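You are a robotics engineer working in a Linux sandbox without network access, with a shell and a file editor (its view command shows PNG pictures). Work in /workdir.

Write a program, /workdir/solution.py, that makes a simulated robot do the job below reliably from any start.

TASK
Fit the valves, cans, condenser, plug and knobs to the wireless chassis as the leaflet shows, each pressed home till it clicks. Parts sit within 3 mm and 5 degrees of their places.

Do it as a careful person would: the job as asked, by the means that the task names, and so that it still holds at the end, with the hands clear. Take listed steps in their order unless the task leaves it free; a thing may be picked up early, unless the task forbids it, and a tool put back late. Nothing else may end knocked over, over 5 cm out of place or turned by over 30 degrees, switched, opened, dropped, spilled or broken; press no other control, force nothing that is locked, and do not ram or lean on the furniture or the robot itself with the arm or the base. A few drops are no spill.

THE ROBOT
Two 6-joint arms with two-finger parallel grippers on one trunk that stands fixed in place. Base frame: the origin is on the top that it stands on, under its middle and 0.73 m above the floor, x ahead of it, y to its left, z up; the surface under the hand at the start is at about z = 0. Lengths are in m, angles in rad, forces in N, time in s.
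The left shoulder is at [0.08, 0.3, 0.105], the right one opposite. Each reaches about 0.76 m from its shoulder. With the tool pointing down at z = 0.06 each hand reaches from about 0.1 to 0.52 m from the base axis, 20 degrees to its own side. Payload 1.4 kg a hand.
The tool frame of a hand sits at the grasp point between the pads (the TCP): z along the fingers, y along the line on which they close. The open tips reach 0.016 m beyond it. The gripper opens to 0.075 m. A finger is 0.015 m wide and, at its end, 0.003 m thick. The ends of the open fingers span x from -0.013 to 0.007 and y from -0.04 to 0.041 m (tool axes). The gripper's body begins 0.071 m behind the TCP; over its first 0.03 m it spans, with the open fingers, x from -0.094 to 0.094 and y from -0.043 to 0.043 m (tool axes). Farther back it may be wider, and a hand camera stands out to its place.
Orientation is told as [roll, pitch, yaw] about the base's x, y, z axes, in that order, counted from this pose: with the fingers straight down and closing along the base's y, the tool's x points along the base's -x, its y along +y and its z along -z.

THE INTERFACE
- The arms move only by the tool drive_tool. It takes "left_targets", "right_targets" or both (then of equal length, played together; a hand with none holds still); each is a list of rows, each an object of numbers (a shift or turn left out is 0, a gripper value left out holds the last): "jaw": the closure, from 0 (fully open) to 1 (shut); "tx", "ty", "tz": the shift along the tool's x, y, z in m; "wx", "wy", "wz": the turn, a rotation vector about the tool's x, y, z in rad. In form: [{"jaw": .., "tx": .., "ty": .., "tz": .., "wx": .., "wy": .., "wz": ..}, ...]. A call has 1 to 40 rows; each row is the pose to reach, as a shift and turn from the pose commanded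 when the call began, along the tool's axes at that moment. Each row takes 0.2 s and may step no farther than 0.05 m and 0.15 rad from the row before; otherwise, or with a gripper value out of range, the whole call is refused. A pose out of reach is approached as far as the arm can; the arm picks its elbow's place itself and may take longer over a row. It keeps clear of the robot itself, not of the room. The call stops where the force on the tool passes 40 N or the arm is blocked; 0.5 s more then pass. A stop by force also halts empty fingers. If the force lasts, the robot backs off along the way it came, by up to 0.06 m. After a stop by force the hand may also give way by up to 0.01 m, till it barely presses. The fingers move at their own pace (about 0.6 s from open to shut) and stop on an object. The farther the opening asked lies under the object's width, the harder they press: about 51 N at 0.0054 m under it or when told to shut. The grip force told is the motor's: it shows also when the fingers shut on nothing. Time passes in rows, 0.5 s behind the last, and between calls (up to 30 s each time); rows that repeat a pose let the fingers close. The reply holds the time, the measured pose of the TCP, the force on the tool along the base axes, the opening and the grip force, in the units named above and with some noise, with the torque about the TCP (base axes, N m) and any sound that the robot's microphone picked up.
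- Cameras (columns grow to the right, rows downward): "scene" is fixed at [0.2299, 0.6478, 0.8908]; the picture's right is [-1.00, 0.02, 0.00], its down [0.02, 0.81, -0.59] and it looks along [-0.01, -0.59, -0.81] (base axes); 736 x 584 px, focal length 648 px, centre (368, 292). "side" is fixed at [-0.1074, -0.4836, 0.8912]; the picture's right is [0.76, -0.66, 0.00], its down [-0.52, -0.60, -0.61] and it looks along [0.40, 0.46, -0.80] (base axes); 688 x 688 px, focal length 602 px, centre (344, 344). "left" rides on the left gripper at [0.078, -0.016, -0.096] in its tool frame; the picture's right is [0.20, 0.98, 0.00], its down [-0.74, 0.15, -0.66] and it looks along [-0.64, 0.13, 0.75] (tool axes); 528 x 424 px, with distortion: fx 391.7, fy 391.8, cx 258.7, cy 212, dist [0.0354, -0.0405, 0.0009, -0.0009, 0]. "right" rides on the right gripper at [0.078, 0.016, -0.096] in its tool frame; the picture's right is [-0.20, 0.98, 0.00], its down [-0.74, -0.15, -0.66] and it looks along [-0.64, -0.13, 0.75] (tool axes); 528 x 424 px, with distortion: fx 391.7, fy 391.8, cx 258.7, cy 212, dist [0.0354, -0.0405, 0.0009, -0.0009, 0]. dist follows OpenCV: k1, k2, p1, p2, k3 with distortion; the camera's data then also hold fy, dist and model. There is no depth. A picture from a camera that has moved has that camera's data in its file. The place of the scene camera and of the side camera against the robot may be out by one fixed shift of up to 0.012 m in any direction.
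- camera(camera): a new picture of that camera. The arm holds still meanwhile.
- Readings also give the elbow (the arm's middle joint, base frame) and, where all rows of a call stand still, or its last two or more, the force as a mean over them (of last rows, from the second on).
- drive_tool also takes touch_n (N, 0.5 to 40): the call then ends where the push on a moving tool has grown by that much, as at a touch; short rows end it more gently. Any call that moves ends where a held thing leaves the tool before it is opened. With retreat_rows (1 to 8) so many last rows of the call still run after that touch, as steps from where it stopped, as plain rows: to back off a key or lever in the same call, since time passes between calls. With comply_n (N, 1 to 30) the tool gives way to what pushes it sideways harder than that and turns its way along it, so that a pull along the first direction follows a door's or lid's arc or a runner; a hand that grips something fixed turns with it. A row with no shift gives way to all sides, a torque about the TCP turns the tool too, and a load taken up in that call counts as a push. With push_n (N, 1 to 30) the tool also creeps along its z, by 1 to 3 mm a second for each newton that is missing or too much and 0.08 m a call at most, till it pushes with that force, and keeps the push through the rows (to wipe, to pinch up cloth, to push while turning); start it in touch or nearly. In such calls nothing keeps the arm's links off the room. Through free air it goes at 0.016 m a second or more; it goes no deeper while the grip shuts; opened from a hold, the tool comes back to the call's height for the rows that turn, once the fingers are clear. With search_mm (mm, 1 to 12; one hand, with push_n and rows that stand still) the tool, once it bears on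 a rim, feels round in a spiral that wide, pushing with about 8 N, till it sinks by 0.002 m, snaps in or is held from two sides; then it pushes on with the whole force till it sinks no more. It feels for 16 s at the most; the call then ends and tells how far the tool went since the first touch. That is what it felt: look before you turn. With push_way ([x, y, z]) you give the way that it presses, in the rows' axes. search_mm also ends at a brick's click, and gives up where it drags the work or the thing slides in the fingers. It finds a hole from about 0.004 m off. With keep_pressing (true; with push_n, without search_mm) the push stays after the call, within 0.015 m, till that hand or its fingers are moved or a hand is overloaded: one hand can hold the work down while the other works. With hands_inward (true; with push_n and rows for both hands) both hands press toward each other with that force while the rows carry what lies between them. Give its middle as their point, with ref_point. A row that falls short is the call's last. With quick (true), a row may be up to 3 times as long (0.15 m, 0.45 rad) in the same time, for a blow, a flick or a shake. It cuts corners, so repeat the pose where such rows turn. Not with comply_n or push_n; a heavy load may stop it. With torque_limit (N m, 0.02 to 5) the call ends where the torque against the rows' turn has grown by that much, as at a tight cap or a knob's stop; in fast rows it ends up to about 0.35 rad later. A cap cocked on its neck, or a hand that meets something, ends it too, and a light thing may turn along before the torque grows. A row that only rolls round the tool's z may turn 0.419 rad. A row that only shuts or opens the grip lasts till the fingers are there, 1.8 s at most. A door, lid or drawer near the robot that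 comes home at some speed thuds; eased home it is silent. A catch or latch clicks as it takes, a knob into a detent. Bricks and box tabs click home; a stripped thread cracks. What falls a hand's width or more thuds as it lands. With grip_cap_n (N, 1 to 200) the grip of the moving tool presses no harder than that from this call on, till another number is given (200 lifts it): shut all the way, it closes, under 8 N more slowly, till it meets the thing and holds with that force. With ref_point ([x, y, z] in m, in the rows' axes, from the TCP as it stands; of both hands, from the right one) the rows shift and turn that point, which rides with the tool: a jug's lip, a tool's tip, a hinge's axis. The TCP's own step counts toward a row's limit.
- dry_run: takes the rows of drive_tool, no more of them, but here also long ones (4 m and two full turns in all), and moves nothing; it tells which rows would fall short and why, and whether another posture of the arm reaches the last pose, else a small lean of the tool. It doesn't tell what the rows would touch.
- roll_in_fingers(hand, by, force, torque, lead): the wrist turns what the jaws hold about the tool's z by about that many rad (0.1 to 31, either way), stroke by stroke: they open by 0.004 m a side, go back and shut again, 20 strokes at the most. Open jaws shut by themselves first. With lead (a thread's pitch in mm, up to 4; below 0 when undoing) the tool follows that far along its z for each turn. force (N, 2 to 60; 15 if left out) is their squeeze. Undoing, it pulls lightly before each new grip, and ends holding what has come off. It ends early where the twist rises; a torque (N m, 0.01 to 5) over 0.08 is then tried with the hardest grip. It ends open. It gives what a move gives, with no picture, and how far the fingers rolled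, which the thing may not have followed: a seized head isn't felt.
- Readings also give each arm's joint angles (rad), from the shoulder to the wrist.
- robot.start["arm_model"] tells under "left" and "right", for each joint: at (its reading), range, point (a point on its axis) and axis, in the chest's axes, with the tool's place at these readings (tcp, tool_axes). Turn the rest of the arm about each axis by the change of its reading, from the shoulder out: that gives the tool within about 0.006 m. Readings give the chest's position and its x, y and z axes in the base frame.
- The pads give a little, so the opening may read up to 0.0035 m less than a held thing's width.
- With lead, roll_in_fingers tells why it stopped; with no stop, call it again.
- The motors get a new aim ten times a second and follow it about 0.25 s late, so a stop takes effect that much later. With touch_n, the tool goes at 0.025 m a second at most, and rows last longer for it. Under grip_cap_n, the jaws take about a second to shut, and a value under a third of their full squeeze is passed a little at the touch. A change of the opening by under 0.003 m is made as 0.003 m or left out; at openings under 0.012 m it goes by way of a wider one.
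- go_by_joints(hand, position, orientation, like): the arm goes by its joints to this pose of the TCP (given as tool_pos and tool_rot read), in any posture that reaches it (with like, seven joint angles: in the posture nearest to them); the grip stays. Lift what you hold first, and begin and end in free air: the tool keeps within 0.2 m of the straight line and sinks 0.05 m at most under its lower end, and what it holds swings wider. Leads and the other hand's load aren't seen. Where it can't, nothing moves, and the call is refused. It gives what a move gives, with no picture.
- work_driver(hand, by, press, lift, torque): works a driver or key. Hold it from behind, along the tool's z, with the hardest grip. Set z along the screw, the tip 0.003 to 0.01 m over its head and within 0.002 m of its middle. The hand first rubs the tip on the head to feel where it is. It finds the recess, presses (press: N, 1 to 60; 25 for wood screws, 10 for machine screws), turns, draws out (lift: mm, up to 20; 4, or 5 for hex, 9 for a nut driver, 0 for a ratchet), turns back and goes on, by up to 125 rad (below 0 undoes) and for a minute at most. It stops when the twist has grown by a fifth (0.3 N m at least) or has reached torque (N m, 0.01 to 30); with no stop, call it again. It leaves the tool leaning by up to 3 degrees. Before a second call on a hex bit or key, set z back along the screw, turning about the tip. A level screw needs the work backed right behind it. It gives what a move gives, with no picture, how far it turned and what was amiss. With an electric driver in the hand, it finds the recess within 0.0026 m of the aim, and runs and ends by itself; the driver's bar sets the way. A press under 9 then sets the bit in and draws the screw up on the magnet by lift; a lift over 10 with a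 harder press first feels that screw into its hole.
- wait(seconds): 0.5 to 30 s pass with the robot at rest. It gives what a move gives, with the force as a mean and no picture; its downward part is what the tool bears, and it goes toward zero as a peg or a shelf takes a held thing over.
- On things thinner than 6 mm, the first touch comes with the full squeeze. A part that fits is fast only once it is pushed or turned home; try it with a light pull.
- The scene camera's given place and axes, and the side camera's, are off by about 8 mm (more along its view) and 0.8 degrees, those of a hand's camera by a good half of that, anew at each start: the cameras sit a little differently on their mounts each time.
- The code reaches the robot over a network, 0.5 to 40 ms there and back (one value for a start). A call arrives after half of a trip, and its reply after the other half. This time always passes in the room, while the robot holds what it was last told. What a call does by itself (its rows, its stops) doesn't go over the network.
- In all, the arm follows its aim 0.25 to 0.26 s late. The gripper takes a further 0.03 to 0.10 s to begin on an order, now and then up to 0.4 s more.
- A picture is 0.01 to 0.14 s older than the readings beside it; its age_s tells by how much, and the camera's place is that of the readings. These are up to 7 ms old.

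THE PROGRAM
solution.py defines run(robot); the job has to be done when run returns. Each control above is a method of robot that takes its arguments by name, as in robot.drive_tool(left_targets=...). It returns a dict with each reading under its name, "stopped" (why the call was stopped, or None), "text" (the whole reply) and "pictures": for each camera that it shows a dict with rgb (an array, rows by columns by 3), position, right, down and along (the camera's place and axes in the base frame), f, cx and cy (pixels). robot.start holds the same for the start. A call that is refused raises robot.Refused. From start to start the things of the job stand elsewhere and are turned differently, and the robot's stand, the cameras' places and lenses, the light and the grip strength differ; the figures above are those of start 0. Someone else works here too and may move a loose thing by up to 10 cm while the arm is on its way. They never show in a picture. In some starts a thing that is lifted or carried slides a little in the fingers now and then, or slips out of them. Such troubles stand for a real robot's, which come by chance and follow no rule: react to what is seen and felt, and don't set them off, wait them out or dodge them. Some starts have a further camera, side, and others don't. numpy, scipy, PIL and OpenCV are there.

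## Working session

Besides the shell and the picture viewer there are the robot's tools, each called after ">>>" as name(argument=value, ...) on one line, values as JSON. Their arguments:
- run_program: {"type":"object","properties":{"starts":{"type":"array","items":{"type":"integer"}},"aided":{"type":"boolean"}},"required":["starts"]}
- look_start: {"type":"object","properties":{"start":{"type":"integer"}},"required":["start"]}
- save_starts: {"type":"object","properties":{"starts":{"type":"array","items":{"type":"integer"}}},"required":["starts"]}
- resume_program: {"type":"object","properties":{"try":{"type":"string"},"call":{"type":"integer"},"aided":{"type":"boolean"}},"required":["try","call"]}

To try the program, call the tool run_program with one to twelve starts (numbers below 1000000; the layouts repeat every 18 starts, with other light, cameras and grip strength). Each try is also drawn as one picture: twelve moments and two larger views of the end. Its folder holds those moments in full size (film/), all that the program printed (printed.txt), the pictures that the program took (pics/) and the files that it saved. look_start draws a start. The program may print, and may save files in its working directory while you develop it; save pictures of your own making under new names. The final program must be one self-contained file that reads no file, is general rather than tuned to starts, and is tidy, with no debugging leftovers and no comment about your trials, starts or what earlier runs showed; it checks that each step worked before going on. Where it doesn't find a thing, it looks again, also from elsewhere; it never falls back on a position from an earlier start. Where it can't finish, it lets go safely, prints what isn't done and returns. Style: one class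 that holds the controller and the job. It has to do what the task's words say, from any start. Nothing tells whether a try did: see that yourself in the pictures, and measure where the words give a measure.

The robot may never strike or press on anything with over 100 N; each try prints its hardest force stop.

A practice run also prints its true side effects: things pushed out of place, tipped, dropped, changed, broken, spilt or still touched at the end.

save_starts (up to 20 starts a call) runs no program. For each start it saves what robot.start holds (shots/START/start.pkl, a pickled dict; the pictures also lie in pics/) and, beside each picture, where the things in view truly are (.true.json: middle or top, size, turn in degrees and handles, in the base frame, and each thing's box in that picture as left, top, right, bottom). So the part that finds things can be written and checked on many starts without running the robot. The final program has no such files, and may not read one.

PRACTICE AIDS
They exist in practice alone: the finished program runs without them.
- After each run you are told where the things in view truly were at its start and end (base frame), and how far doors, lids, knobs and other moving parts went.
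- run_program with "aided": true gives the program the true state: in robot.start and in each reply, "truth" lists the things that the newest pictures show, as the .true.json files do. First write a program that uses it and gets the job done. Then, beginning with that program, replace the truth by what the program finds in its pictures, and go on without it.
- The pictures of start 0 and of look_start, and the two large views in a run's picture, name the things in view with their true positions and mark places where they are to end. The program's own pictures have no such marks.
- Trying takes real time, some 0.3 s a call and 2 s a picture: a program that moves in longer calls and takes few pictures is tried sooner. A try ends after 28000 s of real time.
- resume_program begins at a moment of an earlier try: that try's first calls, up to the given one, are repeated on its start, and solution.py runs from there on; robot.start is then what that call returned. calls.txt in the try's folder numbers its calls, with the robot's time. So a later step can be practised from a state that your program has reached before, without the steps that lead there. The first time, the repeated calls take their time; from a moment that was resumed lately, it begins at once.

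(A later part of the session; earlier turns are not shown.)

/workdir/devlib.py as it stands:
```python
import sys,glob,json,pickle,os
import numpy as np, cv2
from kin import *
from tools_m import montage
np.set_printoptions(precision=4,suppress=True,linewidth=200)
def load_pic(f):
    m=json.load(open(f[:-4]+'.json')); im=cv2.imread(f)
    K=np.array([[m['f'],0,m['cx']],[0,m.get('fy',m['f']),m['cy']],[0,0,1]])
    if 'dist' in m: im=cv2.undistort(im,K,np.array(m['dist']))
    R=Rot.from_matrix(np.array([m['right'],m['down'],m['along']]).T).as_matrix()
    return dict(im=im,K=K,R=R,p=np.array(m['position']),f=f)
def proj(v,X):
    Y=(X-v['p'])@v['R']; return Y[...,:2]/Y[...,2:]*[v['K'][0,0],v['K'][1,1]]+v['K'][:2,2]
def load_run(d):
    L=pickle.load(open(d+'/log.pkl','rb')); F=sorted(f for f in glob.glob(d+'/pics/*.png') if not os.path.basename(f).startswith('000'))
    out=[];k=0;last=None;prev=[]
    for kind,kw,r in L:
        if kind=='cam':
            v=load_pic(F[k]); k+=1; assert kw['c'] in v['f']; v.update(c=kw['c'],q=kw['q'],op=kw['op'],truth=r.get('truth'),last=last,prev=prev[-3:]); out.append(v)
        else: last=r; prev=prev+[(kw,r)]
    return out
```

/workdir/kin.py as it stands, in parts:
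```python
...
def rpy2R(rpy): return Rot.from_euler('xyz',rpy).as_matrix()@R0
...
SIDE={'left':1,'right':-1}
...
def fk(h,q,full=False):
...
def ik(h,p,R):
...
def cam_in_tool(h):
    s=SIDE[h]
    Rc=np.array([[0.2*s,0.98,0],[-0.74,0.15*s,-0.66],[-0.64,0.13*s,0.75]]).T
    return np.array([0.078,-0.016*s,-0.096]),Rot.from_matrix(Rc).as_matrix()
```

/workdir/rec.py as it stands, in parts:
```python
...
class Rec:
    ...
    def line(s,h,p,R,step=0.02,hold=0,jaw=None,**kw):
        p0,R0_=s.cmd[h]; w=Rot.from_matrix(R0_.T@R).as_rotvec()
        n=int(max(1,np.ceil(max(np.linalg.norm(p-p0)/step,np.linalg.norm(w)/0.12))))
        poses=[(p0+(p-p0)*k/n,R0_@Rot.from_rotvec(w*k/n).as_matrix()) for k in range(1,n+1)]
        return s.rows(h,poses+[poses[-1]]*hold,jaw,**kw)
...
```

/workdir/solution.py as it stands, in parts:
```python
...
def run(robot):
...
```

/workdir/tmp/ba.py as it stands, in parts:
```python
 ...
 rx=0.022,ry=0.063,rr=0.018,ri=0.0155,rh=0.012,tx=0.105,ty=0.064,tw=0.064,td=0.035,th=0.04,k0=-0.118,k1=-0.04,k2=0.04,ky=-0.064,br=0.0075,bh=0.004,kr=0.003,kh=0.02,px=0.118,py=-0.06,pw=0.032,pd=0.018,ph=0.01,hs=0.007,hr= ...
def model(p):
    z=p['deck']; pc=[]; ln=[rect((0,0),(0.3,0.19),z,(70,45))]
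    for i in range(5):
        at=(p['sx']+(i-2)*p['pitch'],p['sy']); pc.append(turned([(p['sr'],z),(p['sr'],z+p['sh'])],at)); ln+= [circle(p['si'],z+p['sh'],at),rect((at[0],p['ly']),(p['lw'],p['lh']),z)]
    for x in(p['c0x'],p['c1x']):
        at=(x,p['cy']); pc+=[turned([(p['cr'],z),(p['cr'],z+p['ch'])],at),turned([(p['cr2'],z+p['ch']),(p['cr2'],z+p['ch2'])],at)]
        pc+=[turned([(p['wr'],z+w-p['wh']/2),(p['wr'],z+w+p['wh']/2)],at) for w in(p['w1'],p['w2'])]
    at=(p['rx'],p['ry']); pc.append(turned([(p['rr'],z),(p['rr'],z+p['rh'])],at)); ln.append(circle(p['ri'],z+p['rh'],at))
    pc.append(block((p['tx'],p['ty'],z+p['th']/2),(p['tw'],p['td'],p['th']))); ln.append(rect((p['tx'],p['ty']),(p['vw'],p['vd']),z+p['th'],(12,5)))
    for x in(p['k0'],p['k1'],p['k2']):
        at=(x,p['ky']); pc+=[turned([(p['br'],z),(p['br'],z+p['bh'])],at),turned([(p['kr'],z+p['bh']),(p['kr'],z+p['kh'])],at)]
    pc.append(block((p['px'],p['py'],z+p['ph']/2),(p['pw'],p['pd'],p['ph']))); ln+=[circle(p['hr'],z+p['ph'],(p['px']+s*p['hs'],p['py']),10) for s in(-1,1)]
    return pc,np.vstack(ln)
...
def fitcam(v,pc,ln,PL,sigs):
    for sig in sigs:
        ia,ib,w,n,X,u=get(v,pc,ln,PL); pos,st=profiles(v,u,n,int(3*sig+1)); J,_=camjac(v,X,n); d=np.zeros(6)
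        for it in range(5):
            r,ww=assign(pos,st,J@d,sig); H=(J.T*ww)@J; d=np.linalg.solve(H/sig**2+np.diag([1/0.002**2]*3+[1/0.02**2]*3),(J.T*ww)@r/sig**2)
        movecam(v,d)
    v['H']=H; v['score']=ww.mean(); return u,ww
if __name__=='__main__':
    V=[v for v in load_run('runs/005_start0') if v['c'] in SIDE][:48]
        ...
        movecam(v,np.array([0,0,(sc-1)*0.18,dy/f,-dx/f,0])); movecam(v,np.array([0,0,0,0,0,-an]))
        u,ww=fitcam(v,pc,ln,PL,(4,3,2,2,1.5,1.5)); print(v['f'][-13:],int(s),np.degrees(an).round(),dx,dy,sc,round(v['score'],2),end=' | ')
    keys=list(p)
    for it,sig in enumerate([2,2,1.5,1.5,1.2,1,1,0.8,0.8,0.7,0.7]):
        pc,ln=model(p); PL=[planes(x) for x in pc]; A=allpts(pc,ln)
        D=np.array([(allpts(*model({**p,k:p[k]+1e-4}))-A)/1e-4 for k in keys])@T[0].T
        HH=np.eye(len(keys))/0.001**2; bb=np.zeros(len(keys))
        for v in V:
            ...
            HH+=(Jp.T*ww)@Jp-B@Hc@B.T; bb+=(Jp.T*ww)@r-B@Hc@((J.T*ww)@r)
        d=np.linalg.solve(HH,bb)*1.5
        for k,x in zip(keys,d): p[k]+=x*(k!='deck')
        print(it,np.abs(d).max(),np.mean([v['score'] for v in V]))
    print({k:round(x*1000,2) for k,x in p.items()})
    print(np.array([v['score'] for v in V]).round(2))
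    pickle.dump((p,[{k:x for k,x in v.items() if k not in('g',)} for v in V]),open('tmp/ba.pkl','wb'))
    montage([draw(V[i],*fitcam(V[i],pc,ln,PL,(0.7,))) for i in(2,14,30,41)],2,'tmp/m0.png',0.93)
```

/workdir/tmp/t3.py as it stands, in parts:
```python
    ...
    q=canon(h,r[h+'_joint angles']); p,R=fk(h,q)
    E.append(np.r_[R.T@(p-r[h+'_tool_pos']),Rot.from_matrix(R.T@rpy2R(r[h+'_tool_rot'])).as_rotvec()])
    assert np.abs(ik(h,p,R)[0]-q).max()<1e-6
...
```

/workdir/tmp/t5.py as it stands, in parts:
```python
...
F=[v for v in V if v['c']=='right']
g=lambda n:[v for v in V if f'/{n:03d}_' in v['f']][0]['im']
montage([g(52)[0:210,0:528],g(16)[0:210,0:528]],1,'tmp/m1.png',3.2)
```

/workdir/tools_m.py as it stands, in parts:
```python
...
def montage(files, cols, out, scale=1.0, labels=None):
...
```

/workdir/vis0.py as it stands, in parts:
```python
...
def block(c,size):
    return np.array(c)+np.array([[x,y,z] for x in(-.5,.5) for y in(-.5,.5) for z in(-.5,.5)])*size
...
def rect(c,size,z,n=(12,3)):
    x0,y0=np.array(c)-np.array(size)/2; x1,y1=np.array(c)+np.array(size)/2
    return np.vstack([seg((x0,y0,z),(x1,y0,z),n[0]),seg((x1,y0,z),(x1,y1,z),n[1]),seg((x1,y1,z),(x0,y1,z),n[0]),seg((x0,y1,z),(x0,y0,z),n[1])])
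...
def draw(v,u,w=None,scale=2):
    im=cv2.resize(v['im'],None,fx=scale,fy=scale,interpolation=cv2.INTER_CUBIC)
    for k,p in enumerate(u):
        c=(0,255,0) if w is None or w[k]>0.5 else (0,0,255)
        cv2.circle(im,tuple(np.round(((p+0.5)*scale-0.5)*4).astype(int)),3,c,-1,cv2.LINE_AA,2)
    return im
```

View /workdir/tmp/m0.png

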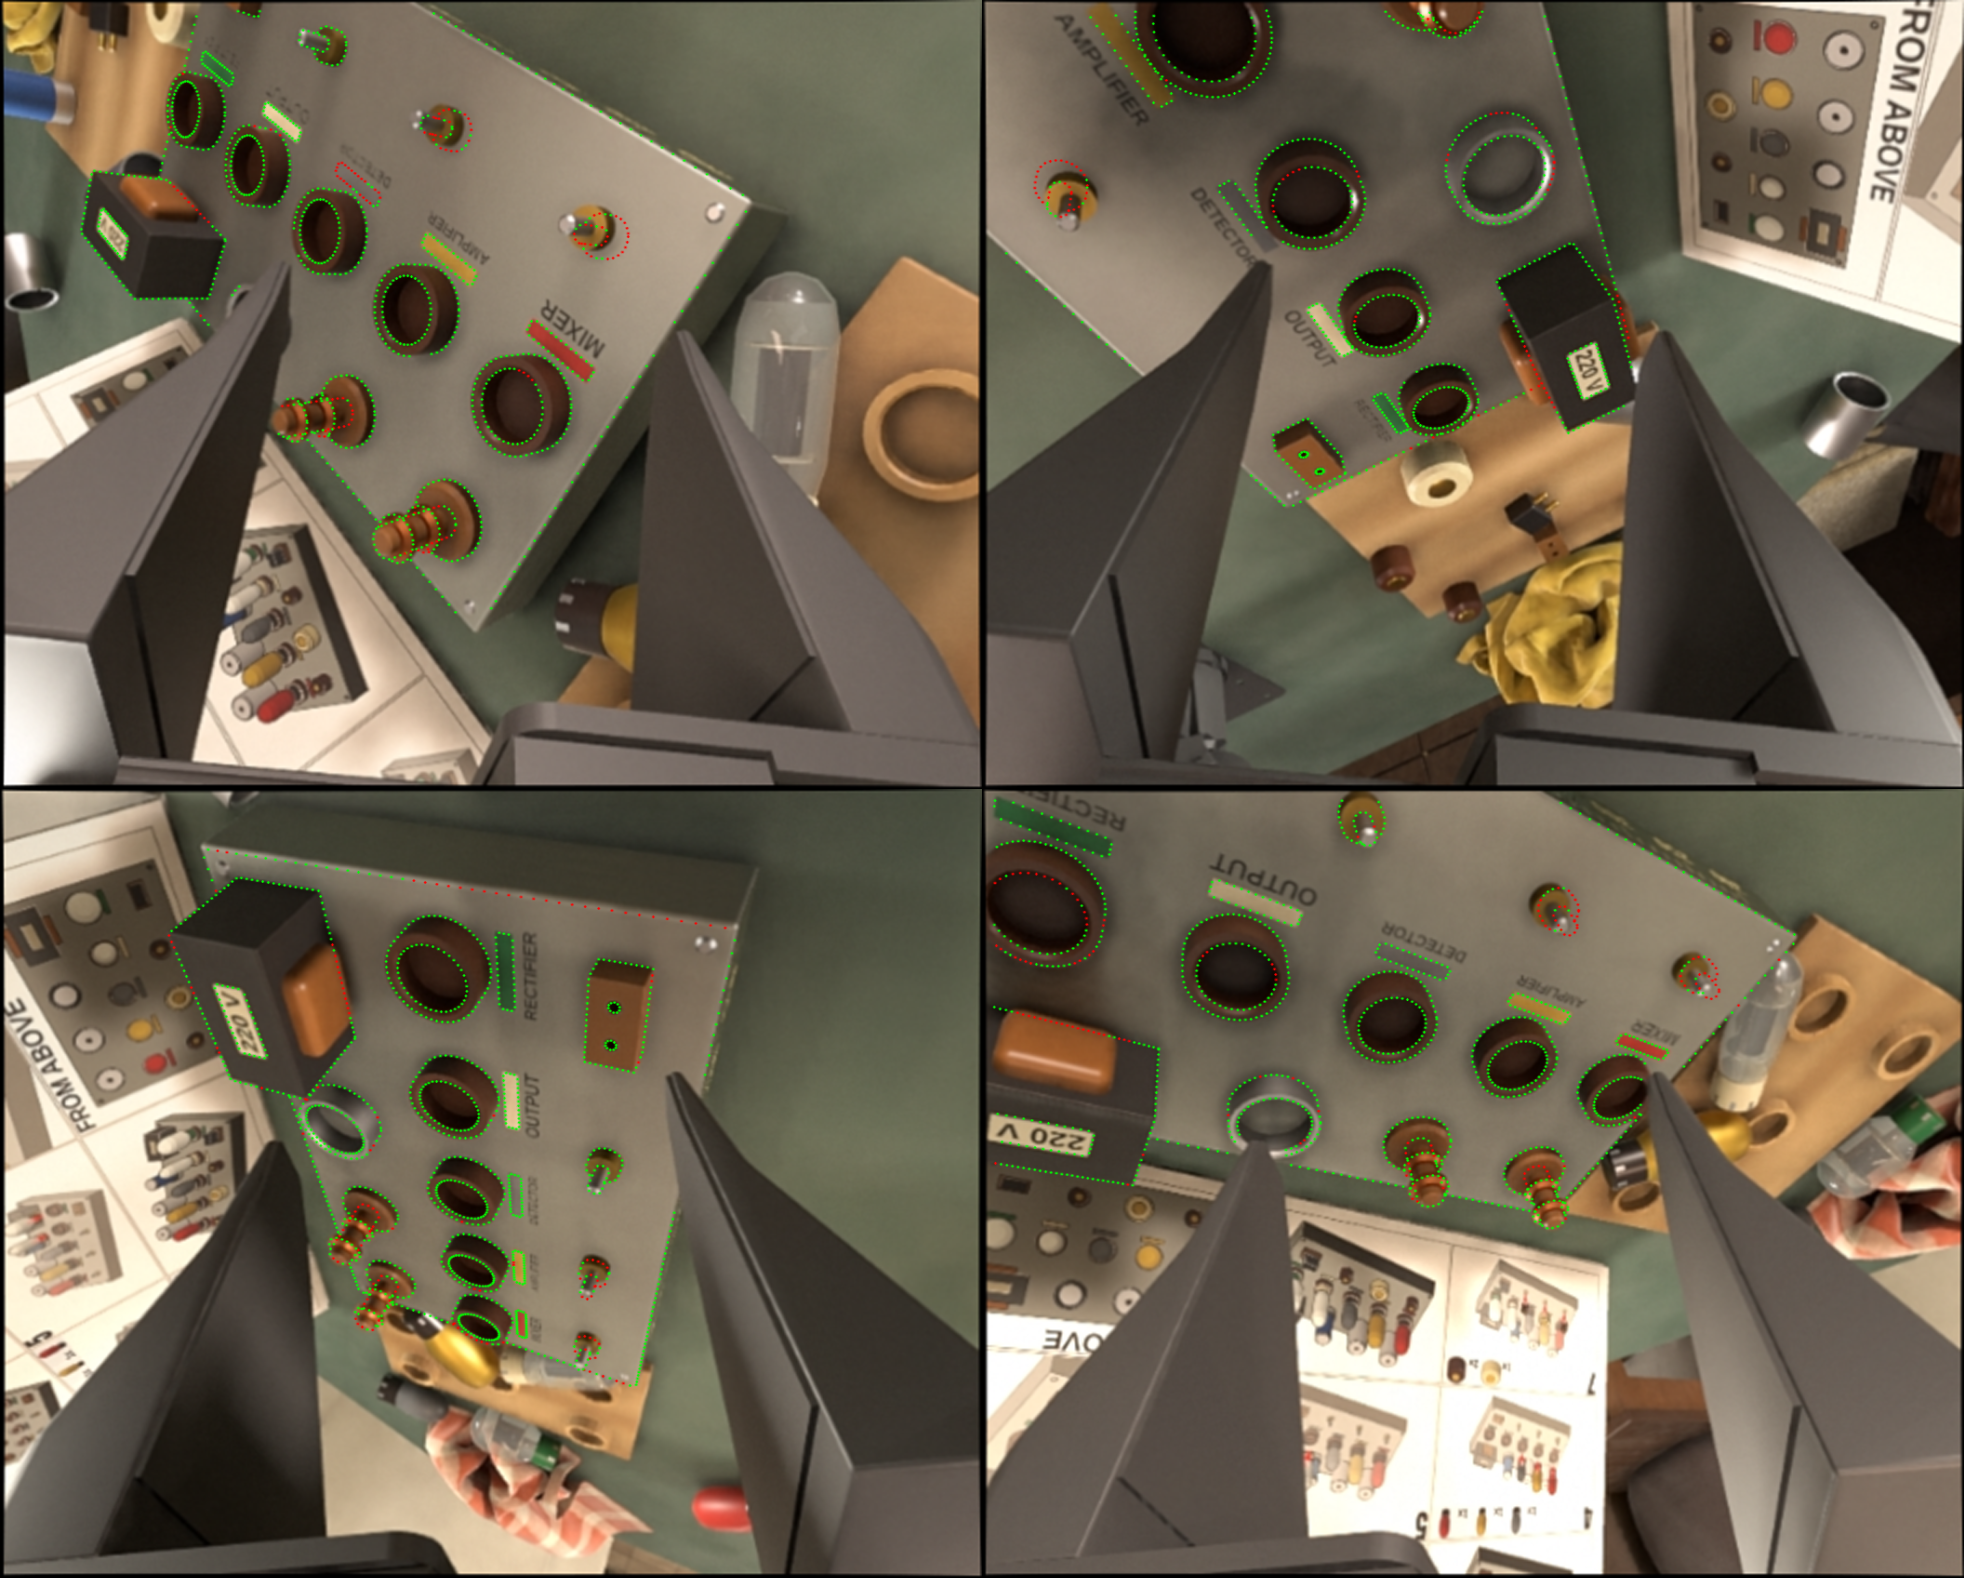

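```bash
cd /workdir; python3 - <<'EOF'
s=open('tmp/ba.py').read()
s=s.replace("def model(p):","P0.update(si=0.0131,sh=0.011,ly=-0.023,c0x=-0.115,c1x=-0.045,ch=0.004,ch2=0.036,w1=0.016,w2=0.029,wh=0.004,rx=0.025,rr=0.0187,ri=0.0153,rh=0.0105,tx=0.1075,k0=-0.11,k1=-0.035,bh=0.004,kh=0.019,px=0.115,py=-0.064,pw=0.034,hs=0.0075,vw=0.0305,dw=0.298,dd=0.188,ty=0.064,ww=0.034,wd=0.05,wz0=0.008,wz1=0.032,ky2=-0.064)\ndef model(p):")
s=s.replace("rect((0,0),(0.3,0.19),z,(70,45))","rect((0,0),(p['dw'],p['dd']),z,(70,45))")
s=s.replace("x*(k!='deck')","x*(k not in('deck','pitch','sx','sy'))")
s=s.replace("HH=np.eye(len(keys))/0.001**2;","HH=np.diag([1e16 if k in('deck','pitch','sx','sy') else 1e6 for k in keys]);")
s=s.replace("np.linalg.solve(HH,bb)*1.5","np.linalg.solve(HH,bb)*1.2").replace("[2,2,1.5,1.5,1.2,1,1,0.8,0.8,0.7,0.7]","[2,2,2,1.5,1.5,1.2,1.2,1,1,1,0.8,0.8,0.8,0.7,0.7,0.7,0.7]")
s=s.replace("; print(v['f'][-13:],int(s),np.degrees(an).round(),dx,dy,sc,round(v['score'],2),end=' | ')","").replace("print(it,np.abs(d).max(),np.mean([v['score'] for v in V]))","pass")
s=s.replace("    for x in(p['k0']","    pc.append(block((p['tx'],p['ty'],z+(p['wz0']+p['wz1'])/2),(p['ww'],p['wd'],p['wz1']-p['wz0'])))\n    for x in(p['k0']")
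s=s.replace("montage([draw(V[i],*fitcam(V[i],pc,ln,PL,(0.7,))) for i in(2,14,30,41)],2,'tmp/m0.png',0.93)","montage([draw(V[i],*fitcam(V[i],pc,ln,PL,(0.7,)),scale=3)[:620] for i in(11,30)],1,'tmp/m0.png',1)")
open('tmp/ba.py','w').write(s)
EOF
python3 tmp/ba.py | sed 's/np.float64//g'
cat > tmp/kid.py <<'EOF'
import sys; sys.path.insert(0,'/workdir')
from vis0 import *
from scipy.optimize import least_squares
p,V=pickle.load(open('tmp/ba.pkl','rb'))
def grav(h,q):
    # rough gravity torque shapes
    def U(q):
        p,R,E,W,C=fk(h,q,True); return 9.81*(1.2*E[2]+0.9*W[2]+0.4*C[2]+0.7*(C+0.08*R[:,2])[2])
    return np.array([(U(q+1e-4*e)-U(q))/1e-4 for e in np.eye(6)])
for h in SIDE:
    W=[v for v in V if v['c']==h]; t,Rc=cam_in_tool(h)
    Q=np.array([ik(h,np.array(v['last'][h+'_tool_pos']),rpy2R(v['last'][h+'_tool_rot']))[0] for v in W])
    Qc=np.array([ik(h,*v['prev'][-1][0]['cmd'])[0] for v in W]); Qp=np.vstack([Qc[:1],Qc[:-1]])
    G=np.array([grav(h,q) for q in Q])
    def pred(x,mode):
        dq=x[:6]+(x[12:18]*G if mode>0 else 0)+(x[18:24]*np.sign(Qc-Qp) if mode>1 else 0)+(x[24:30]*np.sign(G) if mode>2 else 0)
        P,R=fk(h,Q+dq); return P+R@(t+x[6:9]),R@Rc@Rot.from_rotvec(x[9:12]).as_matrix()
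    def res(x,mode,raw=False):
        P,R=pred(x,mode); e=np.c_[np.array([v['p'] for v in W])-P,Rot.from_matrix(np.array([v['R'] for v in W])@np.swapaxes(R,1,2)).as_rotvec()]
        if raw: return e
        return np.r_[(e/([0.0005]*3+[0.002]*3)).ravel(),x[:6]/0.05,x[6:9]/0.004,x[9:12]/0.008,x[12:18]/0.05,x[18:]/0.02]
    print(h,'raw',res(np.zeros(30),0,True).std(0)*1000,res(np.zeros(30),0,True).mean(0)*1000)
    for mode in range(4):
        x=least_squares(res,np.zeros(30),args=(mode,)).x; print(mode,(res(x,mode,True).std(0)*1000).round(2)); print((x.reshape(5,6)*1000).round(1)[:mode+2])
    print(G.mean(0),G.std(0))
EOF
python3 tmp/kid.py
```

```text
{'deck': (40.0), 'pitch': (60.0), 'sy': (0.0), 'sx': (0.0), 'sr': (17.54), 'si': (13.12), 'sh': (10.93), 'ly': (-22.96), 'lw': (30.12), 'lh': (6.04), 'c0x': (-114.97), 'c1x': (-44.97), 'cy': (63.01), 'cr': (15.91), 'ch': (4.42), 'cr2': (6.52), 'ch2': (35.34), 'w1': (16.59), 'w2': (30.63), 'wr': (9.01), 'wh': (-0.38), 'rx': (24.94), 'ry': (63.1), 'rr': (18.69), 'ri': (15.27), 'rh': (10.72), 'tx': (107.49), 'ty': (64.04), 'tw': (64.3), 'td': (34.87), 'th': (39.87), 'k0': (-110.0), 'k1': (-35.0), 'k2': (40.02), 'ky': (-63.96), 'br': (6.91), 'bh': (5.83), 'kr': (2.86), 'kh': (16.38), 'px': (115.11), 'py': (-64.01), 'pw': (33.63), 'pd': (17.46), 'ph': (10.6), 'hs': (7.47), 'hr': (1.87), 'vw': (30.51), 'vd': (12.58), 'dw': (298.69), 'dd': (189.24), 'ww': (31.96), 'wd': (50.08), 'wz0': (7.91), 'wz1': (32.23), 'ky2': (-64.0)}
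[0.72 0.73 0.72 0.72 0.72 0.73 0.71 0.74 0.71 0.72 0.72 0.7  0.71 0.71 0.73 0.71 0.71 0.7  0.72 0.73 0.71 0.7  0.7  0.72 0.73 0.71 0.7  0.73 0.72 0.72 0.71 0.71 0.74 0.72 0.74 0.71 0.71 0.7  0.72
 0.71 0.74 0.71 0.72 0.71 0.69 0.76 0.73 0.73]
left raw [1.8325 2.0127 3.0539 4.9619 4.4409 4.8702] [ -8.526   -1.361    3.0604  14.3173 -38.3638   3.3026]
0 [1.23 1.95 2.01 9.29 4.84 4.73]
[[-26.2 -23.2  35.3 -44.8  40.6 -18.1]
 [  3.2  -0.2  -9.3   6.4  -7.9  -7.6]]
1 [1.15 2.17 1.03 5.06 4.89 4.98]
[[-29.  -41.8 -21.4 -49.7  51.3 -21.6]
 [  2.8   0.1  -9.6   2.7  -7.6  -7.6]
 [  0.   -3.1 -11.2 -12.1  52.5   0. ]]
2 [1.05 2.12 0.85 5.22 4.81 4.61]
[[-29.8 -41.6 -19.4 -53.4  52.  -22.3]
 [  3.    0.1 -10.4   3.1  -7.8  -7.8]
 [  0.   -3.1 -11.1 -14.6  54.2  -0. ]
 [ -1.6  -1.7  -2.2   0.9  -1.3  -1. ]]
3 [1.06 2.11 0.78 5.12 4.42 4.76]
[[-29.9 -35.9 -15.5 -53.6  49.6 -22.4]
 [  3.    0.1 -10.3   3.3  -7.5  -7.7]
 [ -0.   -3.1 -10.8 -17.9  59.9  -0. ]
 [ -1.5  -1.8  -2.2   1.3  -1.   -1. ]
 [ -0.    5.7   2.5   0.9  -4.2   0. ]]
[ 0.     -5.9993 -5.183  -0.2753 -0.2042  0.    ] [0.     1.3777 0.2433 0.2273 0.1486 0.    ]
right raw [ 5.2241  7.1773  3.3857 14.4702 13.81    5.2509] [  1.5147  -4.8064   1.4553 -35.0011  33.5109 -16.3379]
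0 [1.36 1.4  1.75 3.66 3.9  3.99]
[[-17.3  22.3 -20.   49.   -8.1  -0.1]
 [  6.2   3.7  -0.1  -3.   -4.6  -5.8]]
1 [1.17 1.51 1.21 4.74 4.15 3.92]
[[-17.4  29.7 -68.8  50.2  -6.9  -0.3]
 [  6.5   3.7  -0.4  -1.8  -4.9  -6.1]
 [ -0.    1.2  -9.4   8.1  -7.6   0. ]]
2 [1.12 1.35 1.15 4.71 3.68 1.99]
[[-16.1  31.5 -65.4  50.5  -7.8   0.1]
 [  6.4   3.6  -0.6  -2.3  -4.6  -5.8]
 [  0.    1.4  -8.6   9.1  -2.7  -0. ]
 [ -3.5   0.6   0.2  -0.2  -2.   -1.6]]
3 [1.12 1.37 1.13 4.56 3.59 1.97]
[[-16.   27.6 -53.8  48.6  -7.6   0.2]
 [  6.4   3.6  -0.6  -2.6  -4.6  -5.8]
 [ -0.    1.5  -8.1  11.4   2.1  -0. ]
 [ -3.5   0.5   0.3  -0.5  -1.7  -1.5]
 [ -0.   -4.4   8.6  -2.9  -1.3   0. ]]
[ 0.     -5.3652 -5.2216 -0.3568  0.1426  0.    ] [0.     2.1507 0.2235 0.205  0.1625 0.    ]
```

View /workdir/tmp/m0.png

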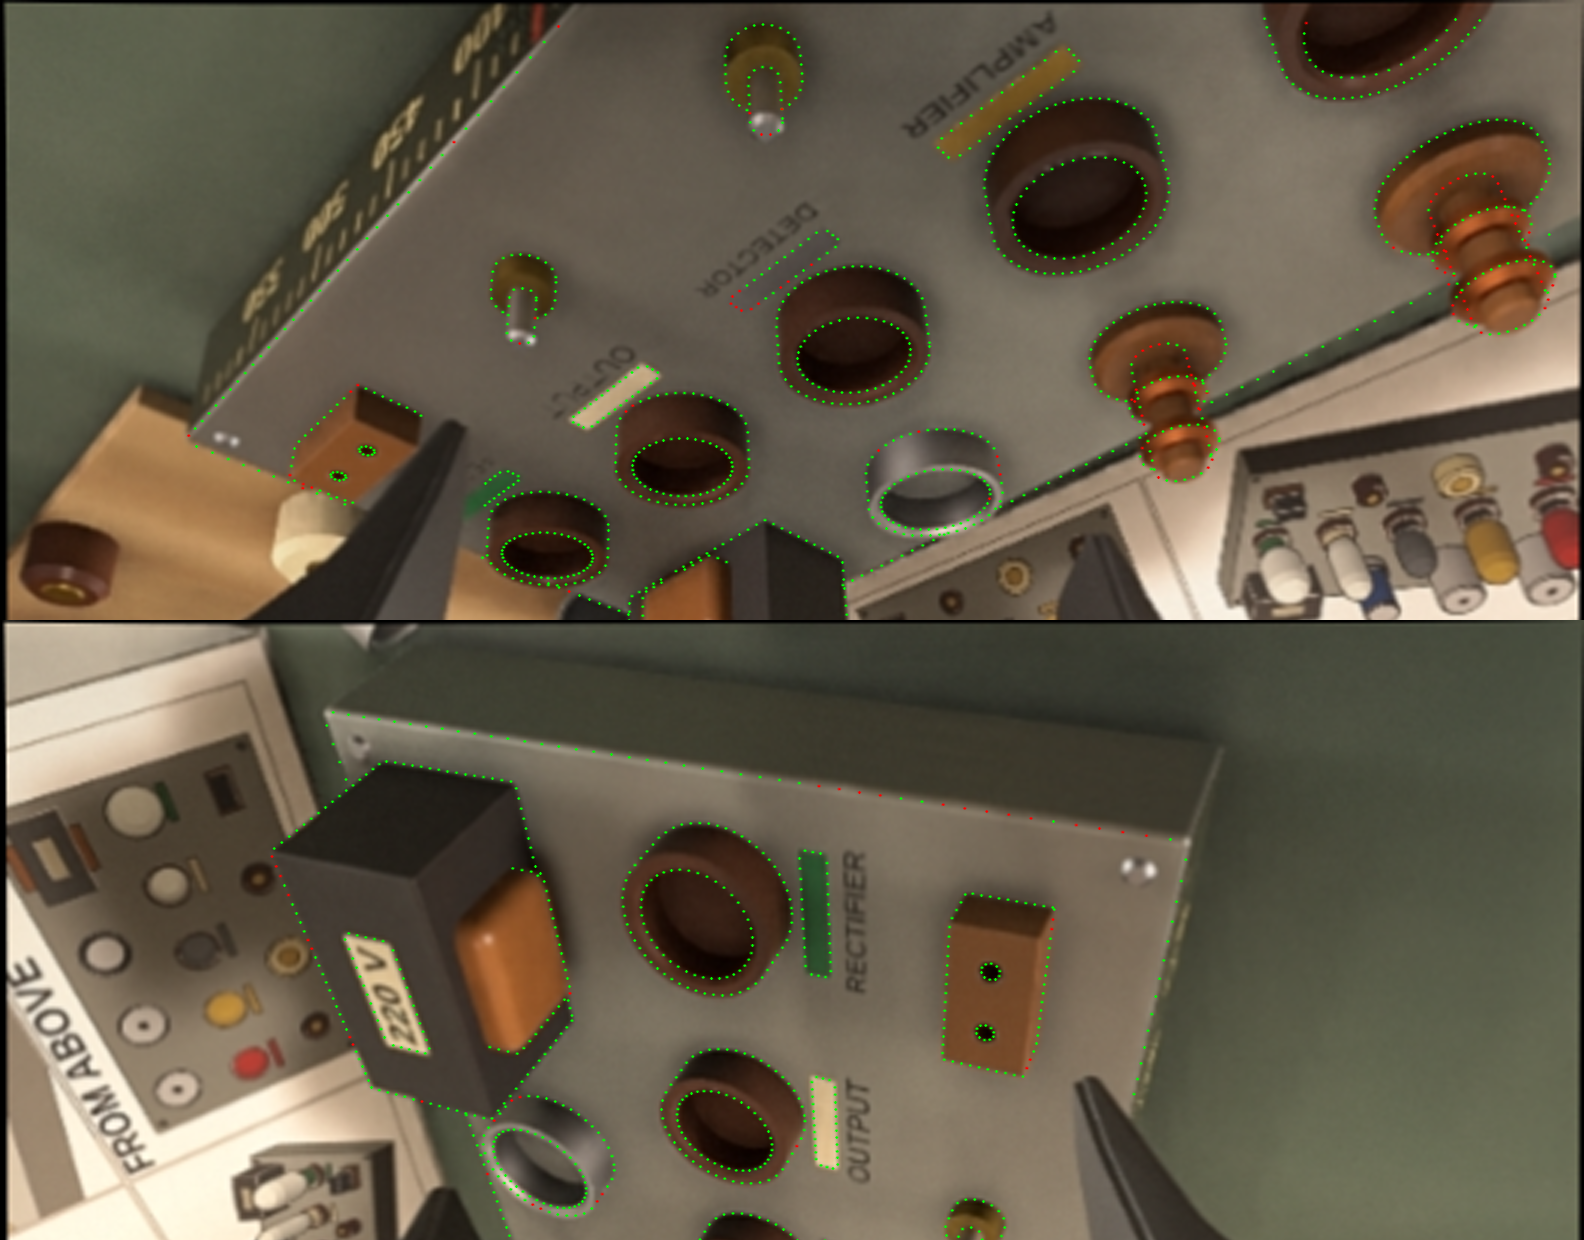

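```bash
cd /workdir
cat > tmp/kid2.py <<'EOF'
import sys; sys.path.insert(0,'/workdir')
from vis0 import *
from scipy.optimize import least_squares
np.set_printoptions(precision=1)
p,V=pickle.load(open('tmp/ba.pkl','rb'))
def grav(h,q):
    def U(q):
        p,R,E,W,C=fk(h,q,True); return 9.81*(1.2*E[2]+0.9*W[2]+0.4*C[2]+0.7*(C+0.08*R[:,2])[2])
    return np.array([(U(q+1e-4*e)-U(q))/1e-4 for e in np.eye(6)])
for h in SIDE:
    W=[v for v in V if v['c']==h]; t,Rc=cam_in_tool(h)
    Q=np.array([ik(h,np.array(v['last'][h+'_tool_pos']),rpy2R(v['last'][h+'_tool_rot']))[0] for v in W])
    Qc=np.array([ik(h,*v['prev'][-1][0]['cmd'])[0] for v in W]); Qp=np.vstack([Qc[:1],Qc[:-1]])
    G=np.array([grav(h,q) for q in Q]); Q0=Q.mean(0)
    print('meas sd',np.mean([np.sqrt(np.diag(np.linalg.inv(v['H'])))*0.4*1000 for v in W],0))
    names=['off','mount','grav','dir','sgnG','gain','base','sq']
    def pred(x,on):
        x=x.reshape(-1,6)*np.array([n in on for n in names])[:,None]
        dq=x[0]+x[2]*G+x[3]*np.sign(Qc-Qp)+x[4]*np.tanh(G/0.05)+x[5]*(Q-Q0)+x[7]*(Q-Q0)**2
        P,R=fk(h,Q+dq); Rb=Rot.from_rotvec(x[6,3:]).as_matrix(); b=np.array([0.06,0.3*SIDE[h],0]); P=(P-b)@Rb.T+b+x[6,:3]; R=Rb@R
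        return P+R@(t+x[1,:3]),R@Rc@Rot.from_rotvec(x[1,3:]).as_matrix()
    def res(x,on,raw=False):
        P,R=pred(x,on); Rv=np.array([v['R'] for v in W]); e=np.c_[np.array([v['p']+v['R'][:,2]*0.15 for v in W])-P-R[:,:,2]*0.15,Rot.from_matrix(Rv@np.swapaxes(R,1,2)).as_rotvec()]
        if raw: return e
        return np.r_[(e/([0.0005]*3+[0.002]*3)).ravel(),x/0.05]
    for on in (['off','mount'],['off','mount','base'],['off','mount','gain'],['off','mount','grav'],['off','mount','dir'],['off','mount','gain','dir'],['off','mount','gain','dir','grav'],['off','mount','gain','dir','sq'],names):
        x=least_squares(res,np.zeros(48),args=(on,)).x; print(on,res(x,on,True).std(0)*1000)
        if len(on) in(5,) or on[-1]=='gain':
            for n,r in zip(names,x.reshape(-1,6)):
                if n in on: print('    ',n,r*1000)
EOF
python3 tmp/kid2.py
```

```text
meas sd [0.2 0.2 0.1 0.6 0.6 0.3]
['off', 'mount'] [1.3 1.3 1.9 8.4 4.1 4.1]
['off', 'mount', 'base'] [0.6 0.7 0.5 2.1 2.8 3.2]
['off', 'mount', 'gain'] [1.7 1.2 1.2 5.3 4.5 4.5]
     off [-24.6 -23.9  31.5 -38.8  39.   -8.9]
     mount [  3.   -0.9  -7.6   3.6  -1.  -12.6]
     gain [ 14.2   2.9 -17.8 -23.   19.4  -1.9]
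['off', 'mount', 'grav'] [1.2 1.7 1.1 5.9 4.  4.6]
['off', 'mount', 'dir'] [1.2 1.4 1.8 8.  4.  3.6]
['off', 'mount', 'gain', 'dir'] [1.4 1.1 1.  5.  4.6 3.2]
['off', 'mount', 'gain', 'dir', 'grav'] [0.9 1.1 0.8 4.3 4.4 2.6]
     off [ -26.7 -152.    62.6  -50.6   57.5  -10.7]
     mount [  3.5  -1.1  -8.6   4.2   0.8 -13.4]
     grav [  0.  -21.5   5.8 -27.5  82.7   0. ]
     dir [-4.6 -0.3 -0.7  0.2 -1.  -0. ]
     gain [  24.3 -149.2    1.4   16.6  -15.9   -3.1]
['off', 'mount', 'gain', 'dir', 'sq'] [1.3 1.1 0.9 4.7 4.9 3. ]
     off [-23.  -22.5  27.8 -34.   39.3  -8.8]
     mount [  3.7  -0.9  -6.9   4.5  -1.1 -12.5]
     dir [-5.  -0.7 -0.4  0.9 -0.9  1.3]
     gain [ 28.6   7.2 -13.9 -27.5  22.5  -4.7]
     sq [-14.9 -34.4   5.  -50.1   9.7  -0.2]
['off', 'mount', 'grav', 'dir', 'sgnG', 'gain', 'base', 'sq'] [0.3 0.3 0.2 1.5 2.2 1.1]
meas sd [0.1 0.1 0.1 0.5 0.5 0.3]
['off', 'mount'] [1.2 1.4 1.6 3.7 4.1 3.9]
['off', 'mount', 'base'] [0.7 0.7 0.4 2.4 2.5 3.5]
['off', 'mount', 'gain'] [1.2 1.2 1.  5.1 3.6 3.1]
     off [-17.2  24.4 -19.4  46.2  -8.1  -0.8]
     mount [ 6.4  3.9 -0.9 -2.6 -4.2 -5.3]
     gain [ -7.1 -13.6  -2.9  -4.2  -0.4  -1. ]
['off', 'mount', 'grav'] [1.  1.4 1.  5.  4.1 3.9]
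['off', 'mount', 'dir'] [1.2 1.1 1.3 4.2 3.7 2.1]
['off', 'mount', 'gain', 'dir'] [1.1 1.1 1.  4.9 3.4 1.8]
['off', 'mount', 'gain', 'dir', 'grav'] [0.9 1.1 1.  4.5 3.6 1.7]
     off [-16.4  86.5 -96.8  50.5  -3.   -0.6]
     mount [ 6.2  3.7 -0.3 -2.9 -4.4 -5.2]
     grav [ -0.   11.7 -14.5   6.4 -37.   -0. ]
     dir [-3.3  0.8  0.1 -0.1 -1.7 -1.6]
     gain [-3.9 78.  -3.9 -1.9 17.6  0. ]
['off', 'mount', 'gain', 'dir', 'sq'] [1.1 1.1 0.9 4.7 3.3 1.6]
     off [-17.4  24.  -21.9  48.4  -9.   -0.2]
     mount [ 6.2  3.9 -0.3 -2.8 -4.5 -4.8]
     dir [-3.5  0.4 -0.  -0.2 -1.6 -1.6]
     gain [ -1.5 -15.2  -3.2  -3.6   0.7  -0.5]
     sq [ 5.1 -5.9  8.   0.1  8.  -1.1]
['off', 'mount', 'grav', 'dir', 'sgnG', 'gain', 'base', 'sq'] [0.4 0.2 0.3 1.5 1.6 1.1]
```

```bash
cd /workdir; sed -i "s/for on in (\['off','mount'\].*/for on in (['off','mount','base'],['off','mount','base','dir'],['off','mount','base','dir','grav'],['off','mount','base','dir','sgnG'],['off','mount','base','dir','gain'],['off','mount','base','dir','gain','sq']):/; s/if len(on) in(5,) or on\[-1\]=='gain':/if len(on) in(4,5):/" tmp/kid2.py; python3 tmp/kid2.py
```

```text
meas sd [0.2 0.2 0.1 0.6 0.6 0.3]
['off', 'mount', 'base'] [0.6 0.7 0.5 2.1 2.8 3.2]
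['off', 'mount', 'base', 'dir'] [0.4 0.4 0.4 1.9 2.7 1.3]
     off [ -2.1  13.7  -8.9 -14.   22.   -1.3]
     mount [ 3.2 -0.1 -8.6  4.1 -4.2 -5.4]
     dir [-2.8 -0.4 -0.8 -1.2 -1.1 -1. ]
     base [ -4.   -1.6  -5.8   3.9 -23.9  -2.1]
['off', 'mount', 'base', 'dir', 'grav'] [0.3 0.4 0.3 1.6 2.4 1.2]
     off [ -2.8   6.7  -4.  -19.9  23.2  -1.9]
     mount [ 3.1 -0.2 -8.3  3.9 -3.5 -5.6]
     grav [ 0.  -1.2 -0.4 -7.  -4.6 -0. ]
     dir [-2.7 -0.9 -0.6 -0.3 -1.4 -1.2]
     base [ -2.9  -2.2  -4.8  -0.  -26.5  -2.8]
['off', 'mount', 'base', 'dir', 'sgnG'] [0.3 0.4 0.4 1.7 2.7 1.3]
     off [ -2.3   7.5  -3.3 -17.1  20.6  -1.5]
     mount [ 3.2 -0.1 -8.2  4.3 -4.  -5.5]
     dir [-2.8 -0.3 -0.7 -1.2 -1.  -1.1]
     sgnG [ 0.  -7.5  3.3 -1.2 -2.4  0. ]
     base [ -3.7  -1.6  -5.1   2.6 -25.3  -2.3]
['off', 'mount', 'base', 'dir', 'gain'] [0.3 0.4 0.3 1.6 2.5 1. ]
     off [ -2.1  13.   -5.  -13.1  24.2  -1.1]
     mount [ 3.1 -0.1 -8.4  3.9 -4.  -5. ]
     dir [-2.8 -0.9 -0.6 -0.1 -1.4 -0.6]
     gain [  1.4   7.1  -3.6 -11.2  -2.3  -1.1]
     base [ -2.8  -2.9  -6.   -0.2 -26.3  -2.1]
['off', 'mount', 'base', 'dir', 'gain', 'sq'] [0.3 0.3 0.3 1.6 2.3 1. ]
meas sd [0.1 0.1 0.1 0.5 0.5 0.3]
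['off', 'mount', 'base'] [0.7 0.7 0.4 2.4 2.5 3.5]
['off', 'mount', 'base', 'dir'] [0.4 0.4 0.3 2.2 1.9 1.2]
     off [ 1.1  2.3  0.4 50.4 -2.  10.1]
     mount [ 6.2  4.6 -4.2 -3.9 -8.8  5.2]
     dir [-3.1  0.1 -0.3 -0.9 -1.5 -1.8]
     base [ 12.6  -1.7  -5.2  -6.2 -12.9   1.1]
['off', 'mount', 'base', 'dir', 'grav'] [0.3 0.3 0.3 2.  1.8 1.1]
     off [ 1.3  3.   4.3 46.8 -1.1 10.3]
     mount [ 6.2  4.6 -3.4 -3.3 -8.8  5.5]
     grav [ -0.   -0.6  -0.1  -5.7 -15.6  -0. ]
     dir [-3.1 -0.3 -0.3 -0.6 -1.4 -2. ]
     base [ 13.6  -1.1  -4.2  -1.3 -17.9   1.3]
['off', 'mount', 'base', 'dir', 'sgnG'] [0.4 0.3 0.3 1.8 1.7 1.1]
     off [ 1.   2.4  1.2 47.3 -1.1  9.9]
     mount [ 6.2  4.6 -3.7 -3.7 -8.7  5. ]
     dir [-3.2  0.2 -0.2 -0.9 -1.  -1.9]
     sgnG [ 0.  -2.4 -1.2 -2.  -2.7 -0. ]
     base [ 12.8  -1.3  -4.5  -3.5 -15.3   1. ]
['off', 'mount', 'base', 'dir', 'gain'] [0.3 0.3 0.3 2.1 1.8 1.2]
     off [ 1.1  2.7  6.7 48.6 -3.5 10. ]
     mount [ 6.2  4.7 -4.1 -3.3 -8.6  5.2]
     dir [-3.2 -0.3 -0.2 -0.7 -1.6 -1.8]
     gain [ 1.2  1.8 -4.1 -6.8 -5.2 -0.4]
     base [ 13.7  -0.5  -4.7  -2.2 -16.2   1.1]
['off', 'mount', 'base', 'dir', 'gain', 'sq'] [0.3 0.3 0.3 1.8 1.7 1.1]
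```

```bash
cd /workdir
cat > tmp/cal.py <<'EOF'
import sys; sys.path.insert(0,'/workdir')
from vis0 import *
from scipy.optimize import least_squares
def tool(h,x,Q):
    P,R=fk(h,Q+x[:6]); Rb=Rot.from_rotvec(x[15:18]).as_matrix(); b=np.array([0.06,0.3*SIDE[h],0]); return (P-b)@Rb.T+b+x[12:15],Rb@R
def camp(h,x,Q):
    t,Rc=cam_in_tool(h); P,R=tool(h,x,Q); return P+R@(t+x[6:9]),R@Rc@Rot.from_rotvec(x[9:12]).as_matrix()
def qof(h,r): return ik(h,np.array(r[h+'_tool_pos']),rpy2R(r[h+'_tool_rot']))[0]
def calib(V):
  X={}
  for h in SIDE:
    W=[v for v in V if v['c']==h]; Q=np.array([qof(h,v['last']) for v in W])
    def res(x):
        P,R=camp(h,x,Q); Rv=np.array([v['R'] for v in W]); e=np.c_[np.array([v['p']+v['R'][:,2]*0.15 for v in W])-P-R[:,:,2]*0.15,Rot.from_matrix(Rv@np.swapaxes(R,1,2)).as_rotvec()]
        return np.r_[(e/([0.0006]*3+[0.0025]*3)).ravel(),x/np.repeat([0.03,0.03,0.004,0.006,0.01,0.02],3)]
    X[h]=least_squares(res,np.zeros(18)).x
  return X
if __name__=='__main__':
    p,V=pickle.load(open('tmp/ba.pkl','rb')); X=calib(V); print(X); pickle.dump(X,open('tmp/X5.pkl','wb'))
    A=load_run('runs/005_start0'); ims=[]
    for n,ax,c in [(142,1,None),(154,1,None),(137,0,0),(150,0,0)]:
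        v=[v for v in A if f'/{n:03d}_' in v['f']][0]; v['p'],v['R']=camp('left',X['left'],qof('left',v['last']))
        P,R=tool('right',X['right'],qof('right',v['last'])); o=R.T@(v['p']-P); print(n,o)
        if c is None: c=np.sign(o[1])*(v['op']['right']/2+0.005)
        a,z=np.meshgrid(np.arange(-0.14,0.11,0.0005) if ax==1 else np.arange(-0.1,0.1,0.0005),np.arange(-0.29,0.03,0.0005))
        Y=np.stack([a,a*0+c,z] if ax==1 else [a*0+c,a,z],-1); u=proj(v,Y@R.T+P).astype(np.float32)
        im=cv2.remap(v['im'],u[...,0],u[...,1],cv2.INTER_CUBIC); im=(255*(im/255.)**0.55).astype(np.uint8); im=cv2.resize(im,None,fx=1.5,fy=1.5)
        for k in range(-14,12,2):
            x=int((k/100-a[0,0])/0.0005*1.5); cv2.line(im,(x,0),(x,1000),(0,255,255) if k==0 else (255,200,0),1) if k%4==0 else None; cv2.putText(im,str(k),(x,12),0,0.4,(0,255,0))
        for k in range(-28,4,4):
            y=int((k/100+0.29)/0.0005*1.5); cv2.line(im,(0,y),(1000,y),(0,255,255) if k==0 else (255,200,0),1); cv2.putText(im,str(k),(0,y),0,0.5,(0,255,0))
        ims.append(im)
    cv2.imwrite('tmp/m0.png',np.hstack([ims[1],ims[2][:,40:-40],ims[3][:,60:-60]]))
EOF
python3 tmp/cal.py
```

```text
{'left': array([-0.0021,  0.0072, -0.0028, -0.0151,  0.0199, -0.002 ,  0.0029,  0.0001, -0.0088,  0.0039, -0.0042, -0.004 , -0.003 , -0.002 , -0.0057,  0.006 , -0.0229, -0.0009]), 'right': array([ 0.0006, -0.0013,  0.0038,  0.0482, -0.0016,  0.0191,  0.0066,  0.0035, -0.0043, -0.0036, -0.0028, -0.0024,  0.0125, -0.0016, -0.0048, -0.0078, -0.0108,  0.0003])}
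142 [-0.1443  0.3474 -0.1003]
154 [-0.1422  0.3474 -0.1012]
137 [ 0.359   0.1051 -0.0904]
150 [ 0.3544  0.1067 -0.1107]
```

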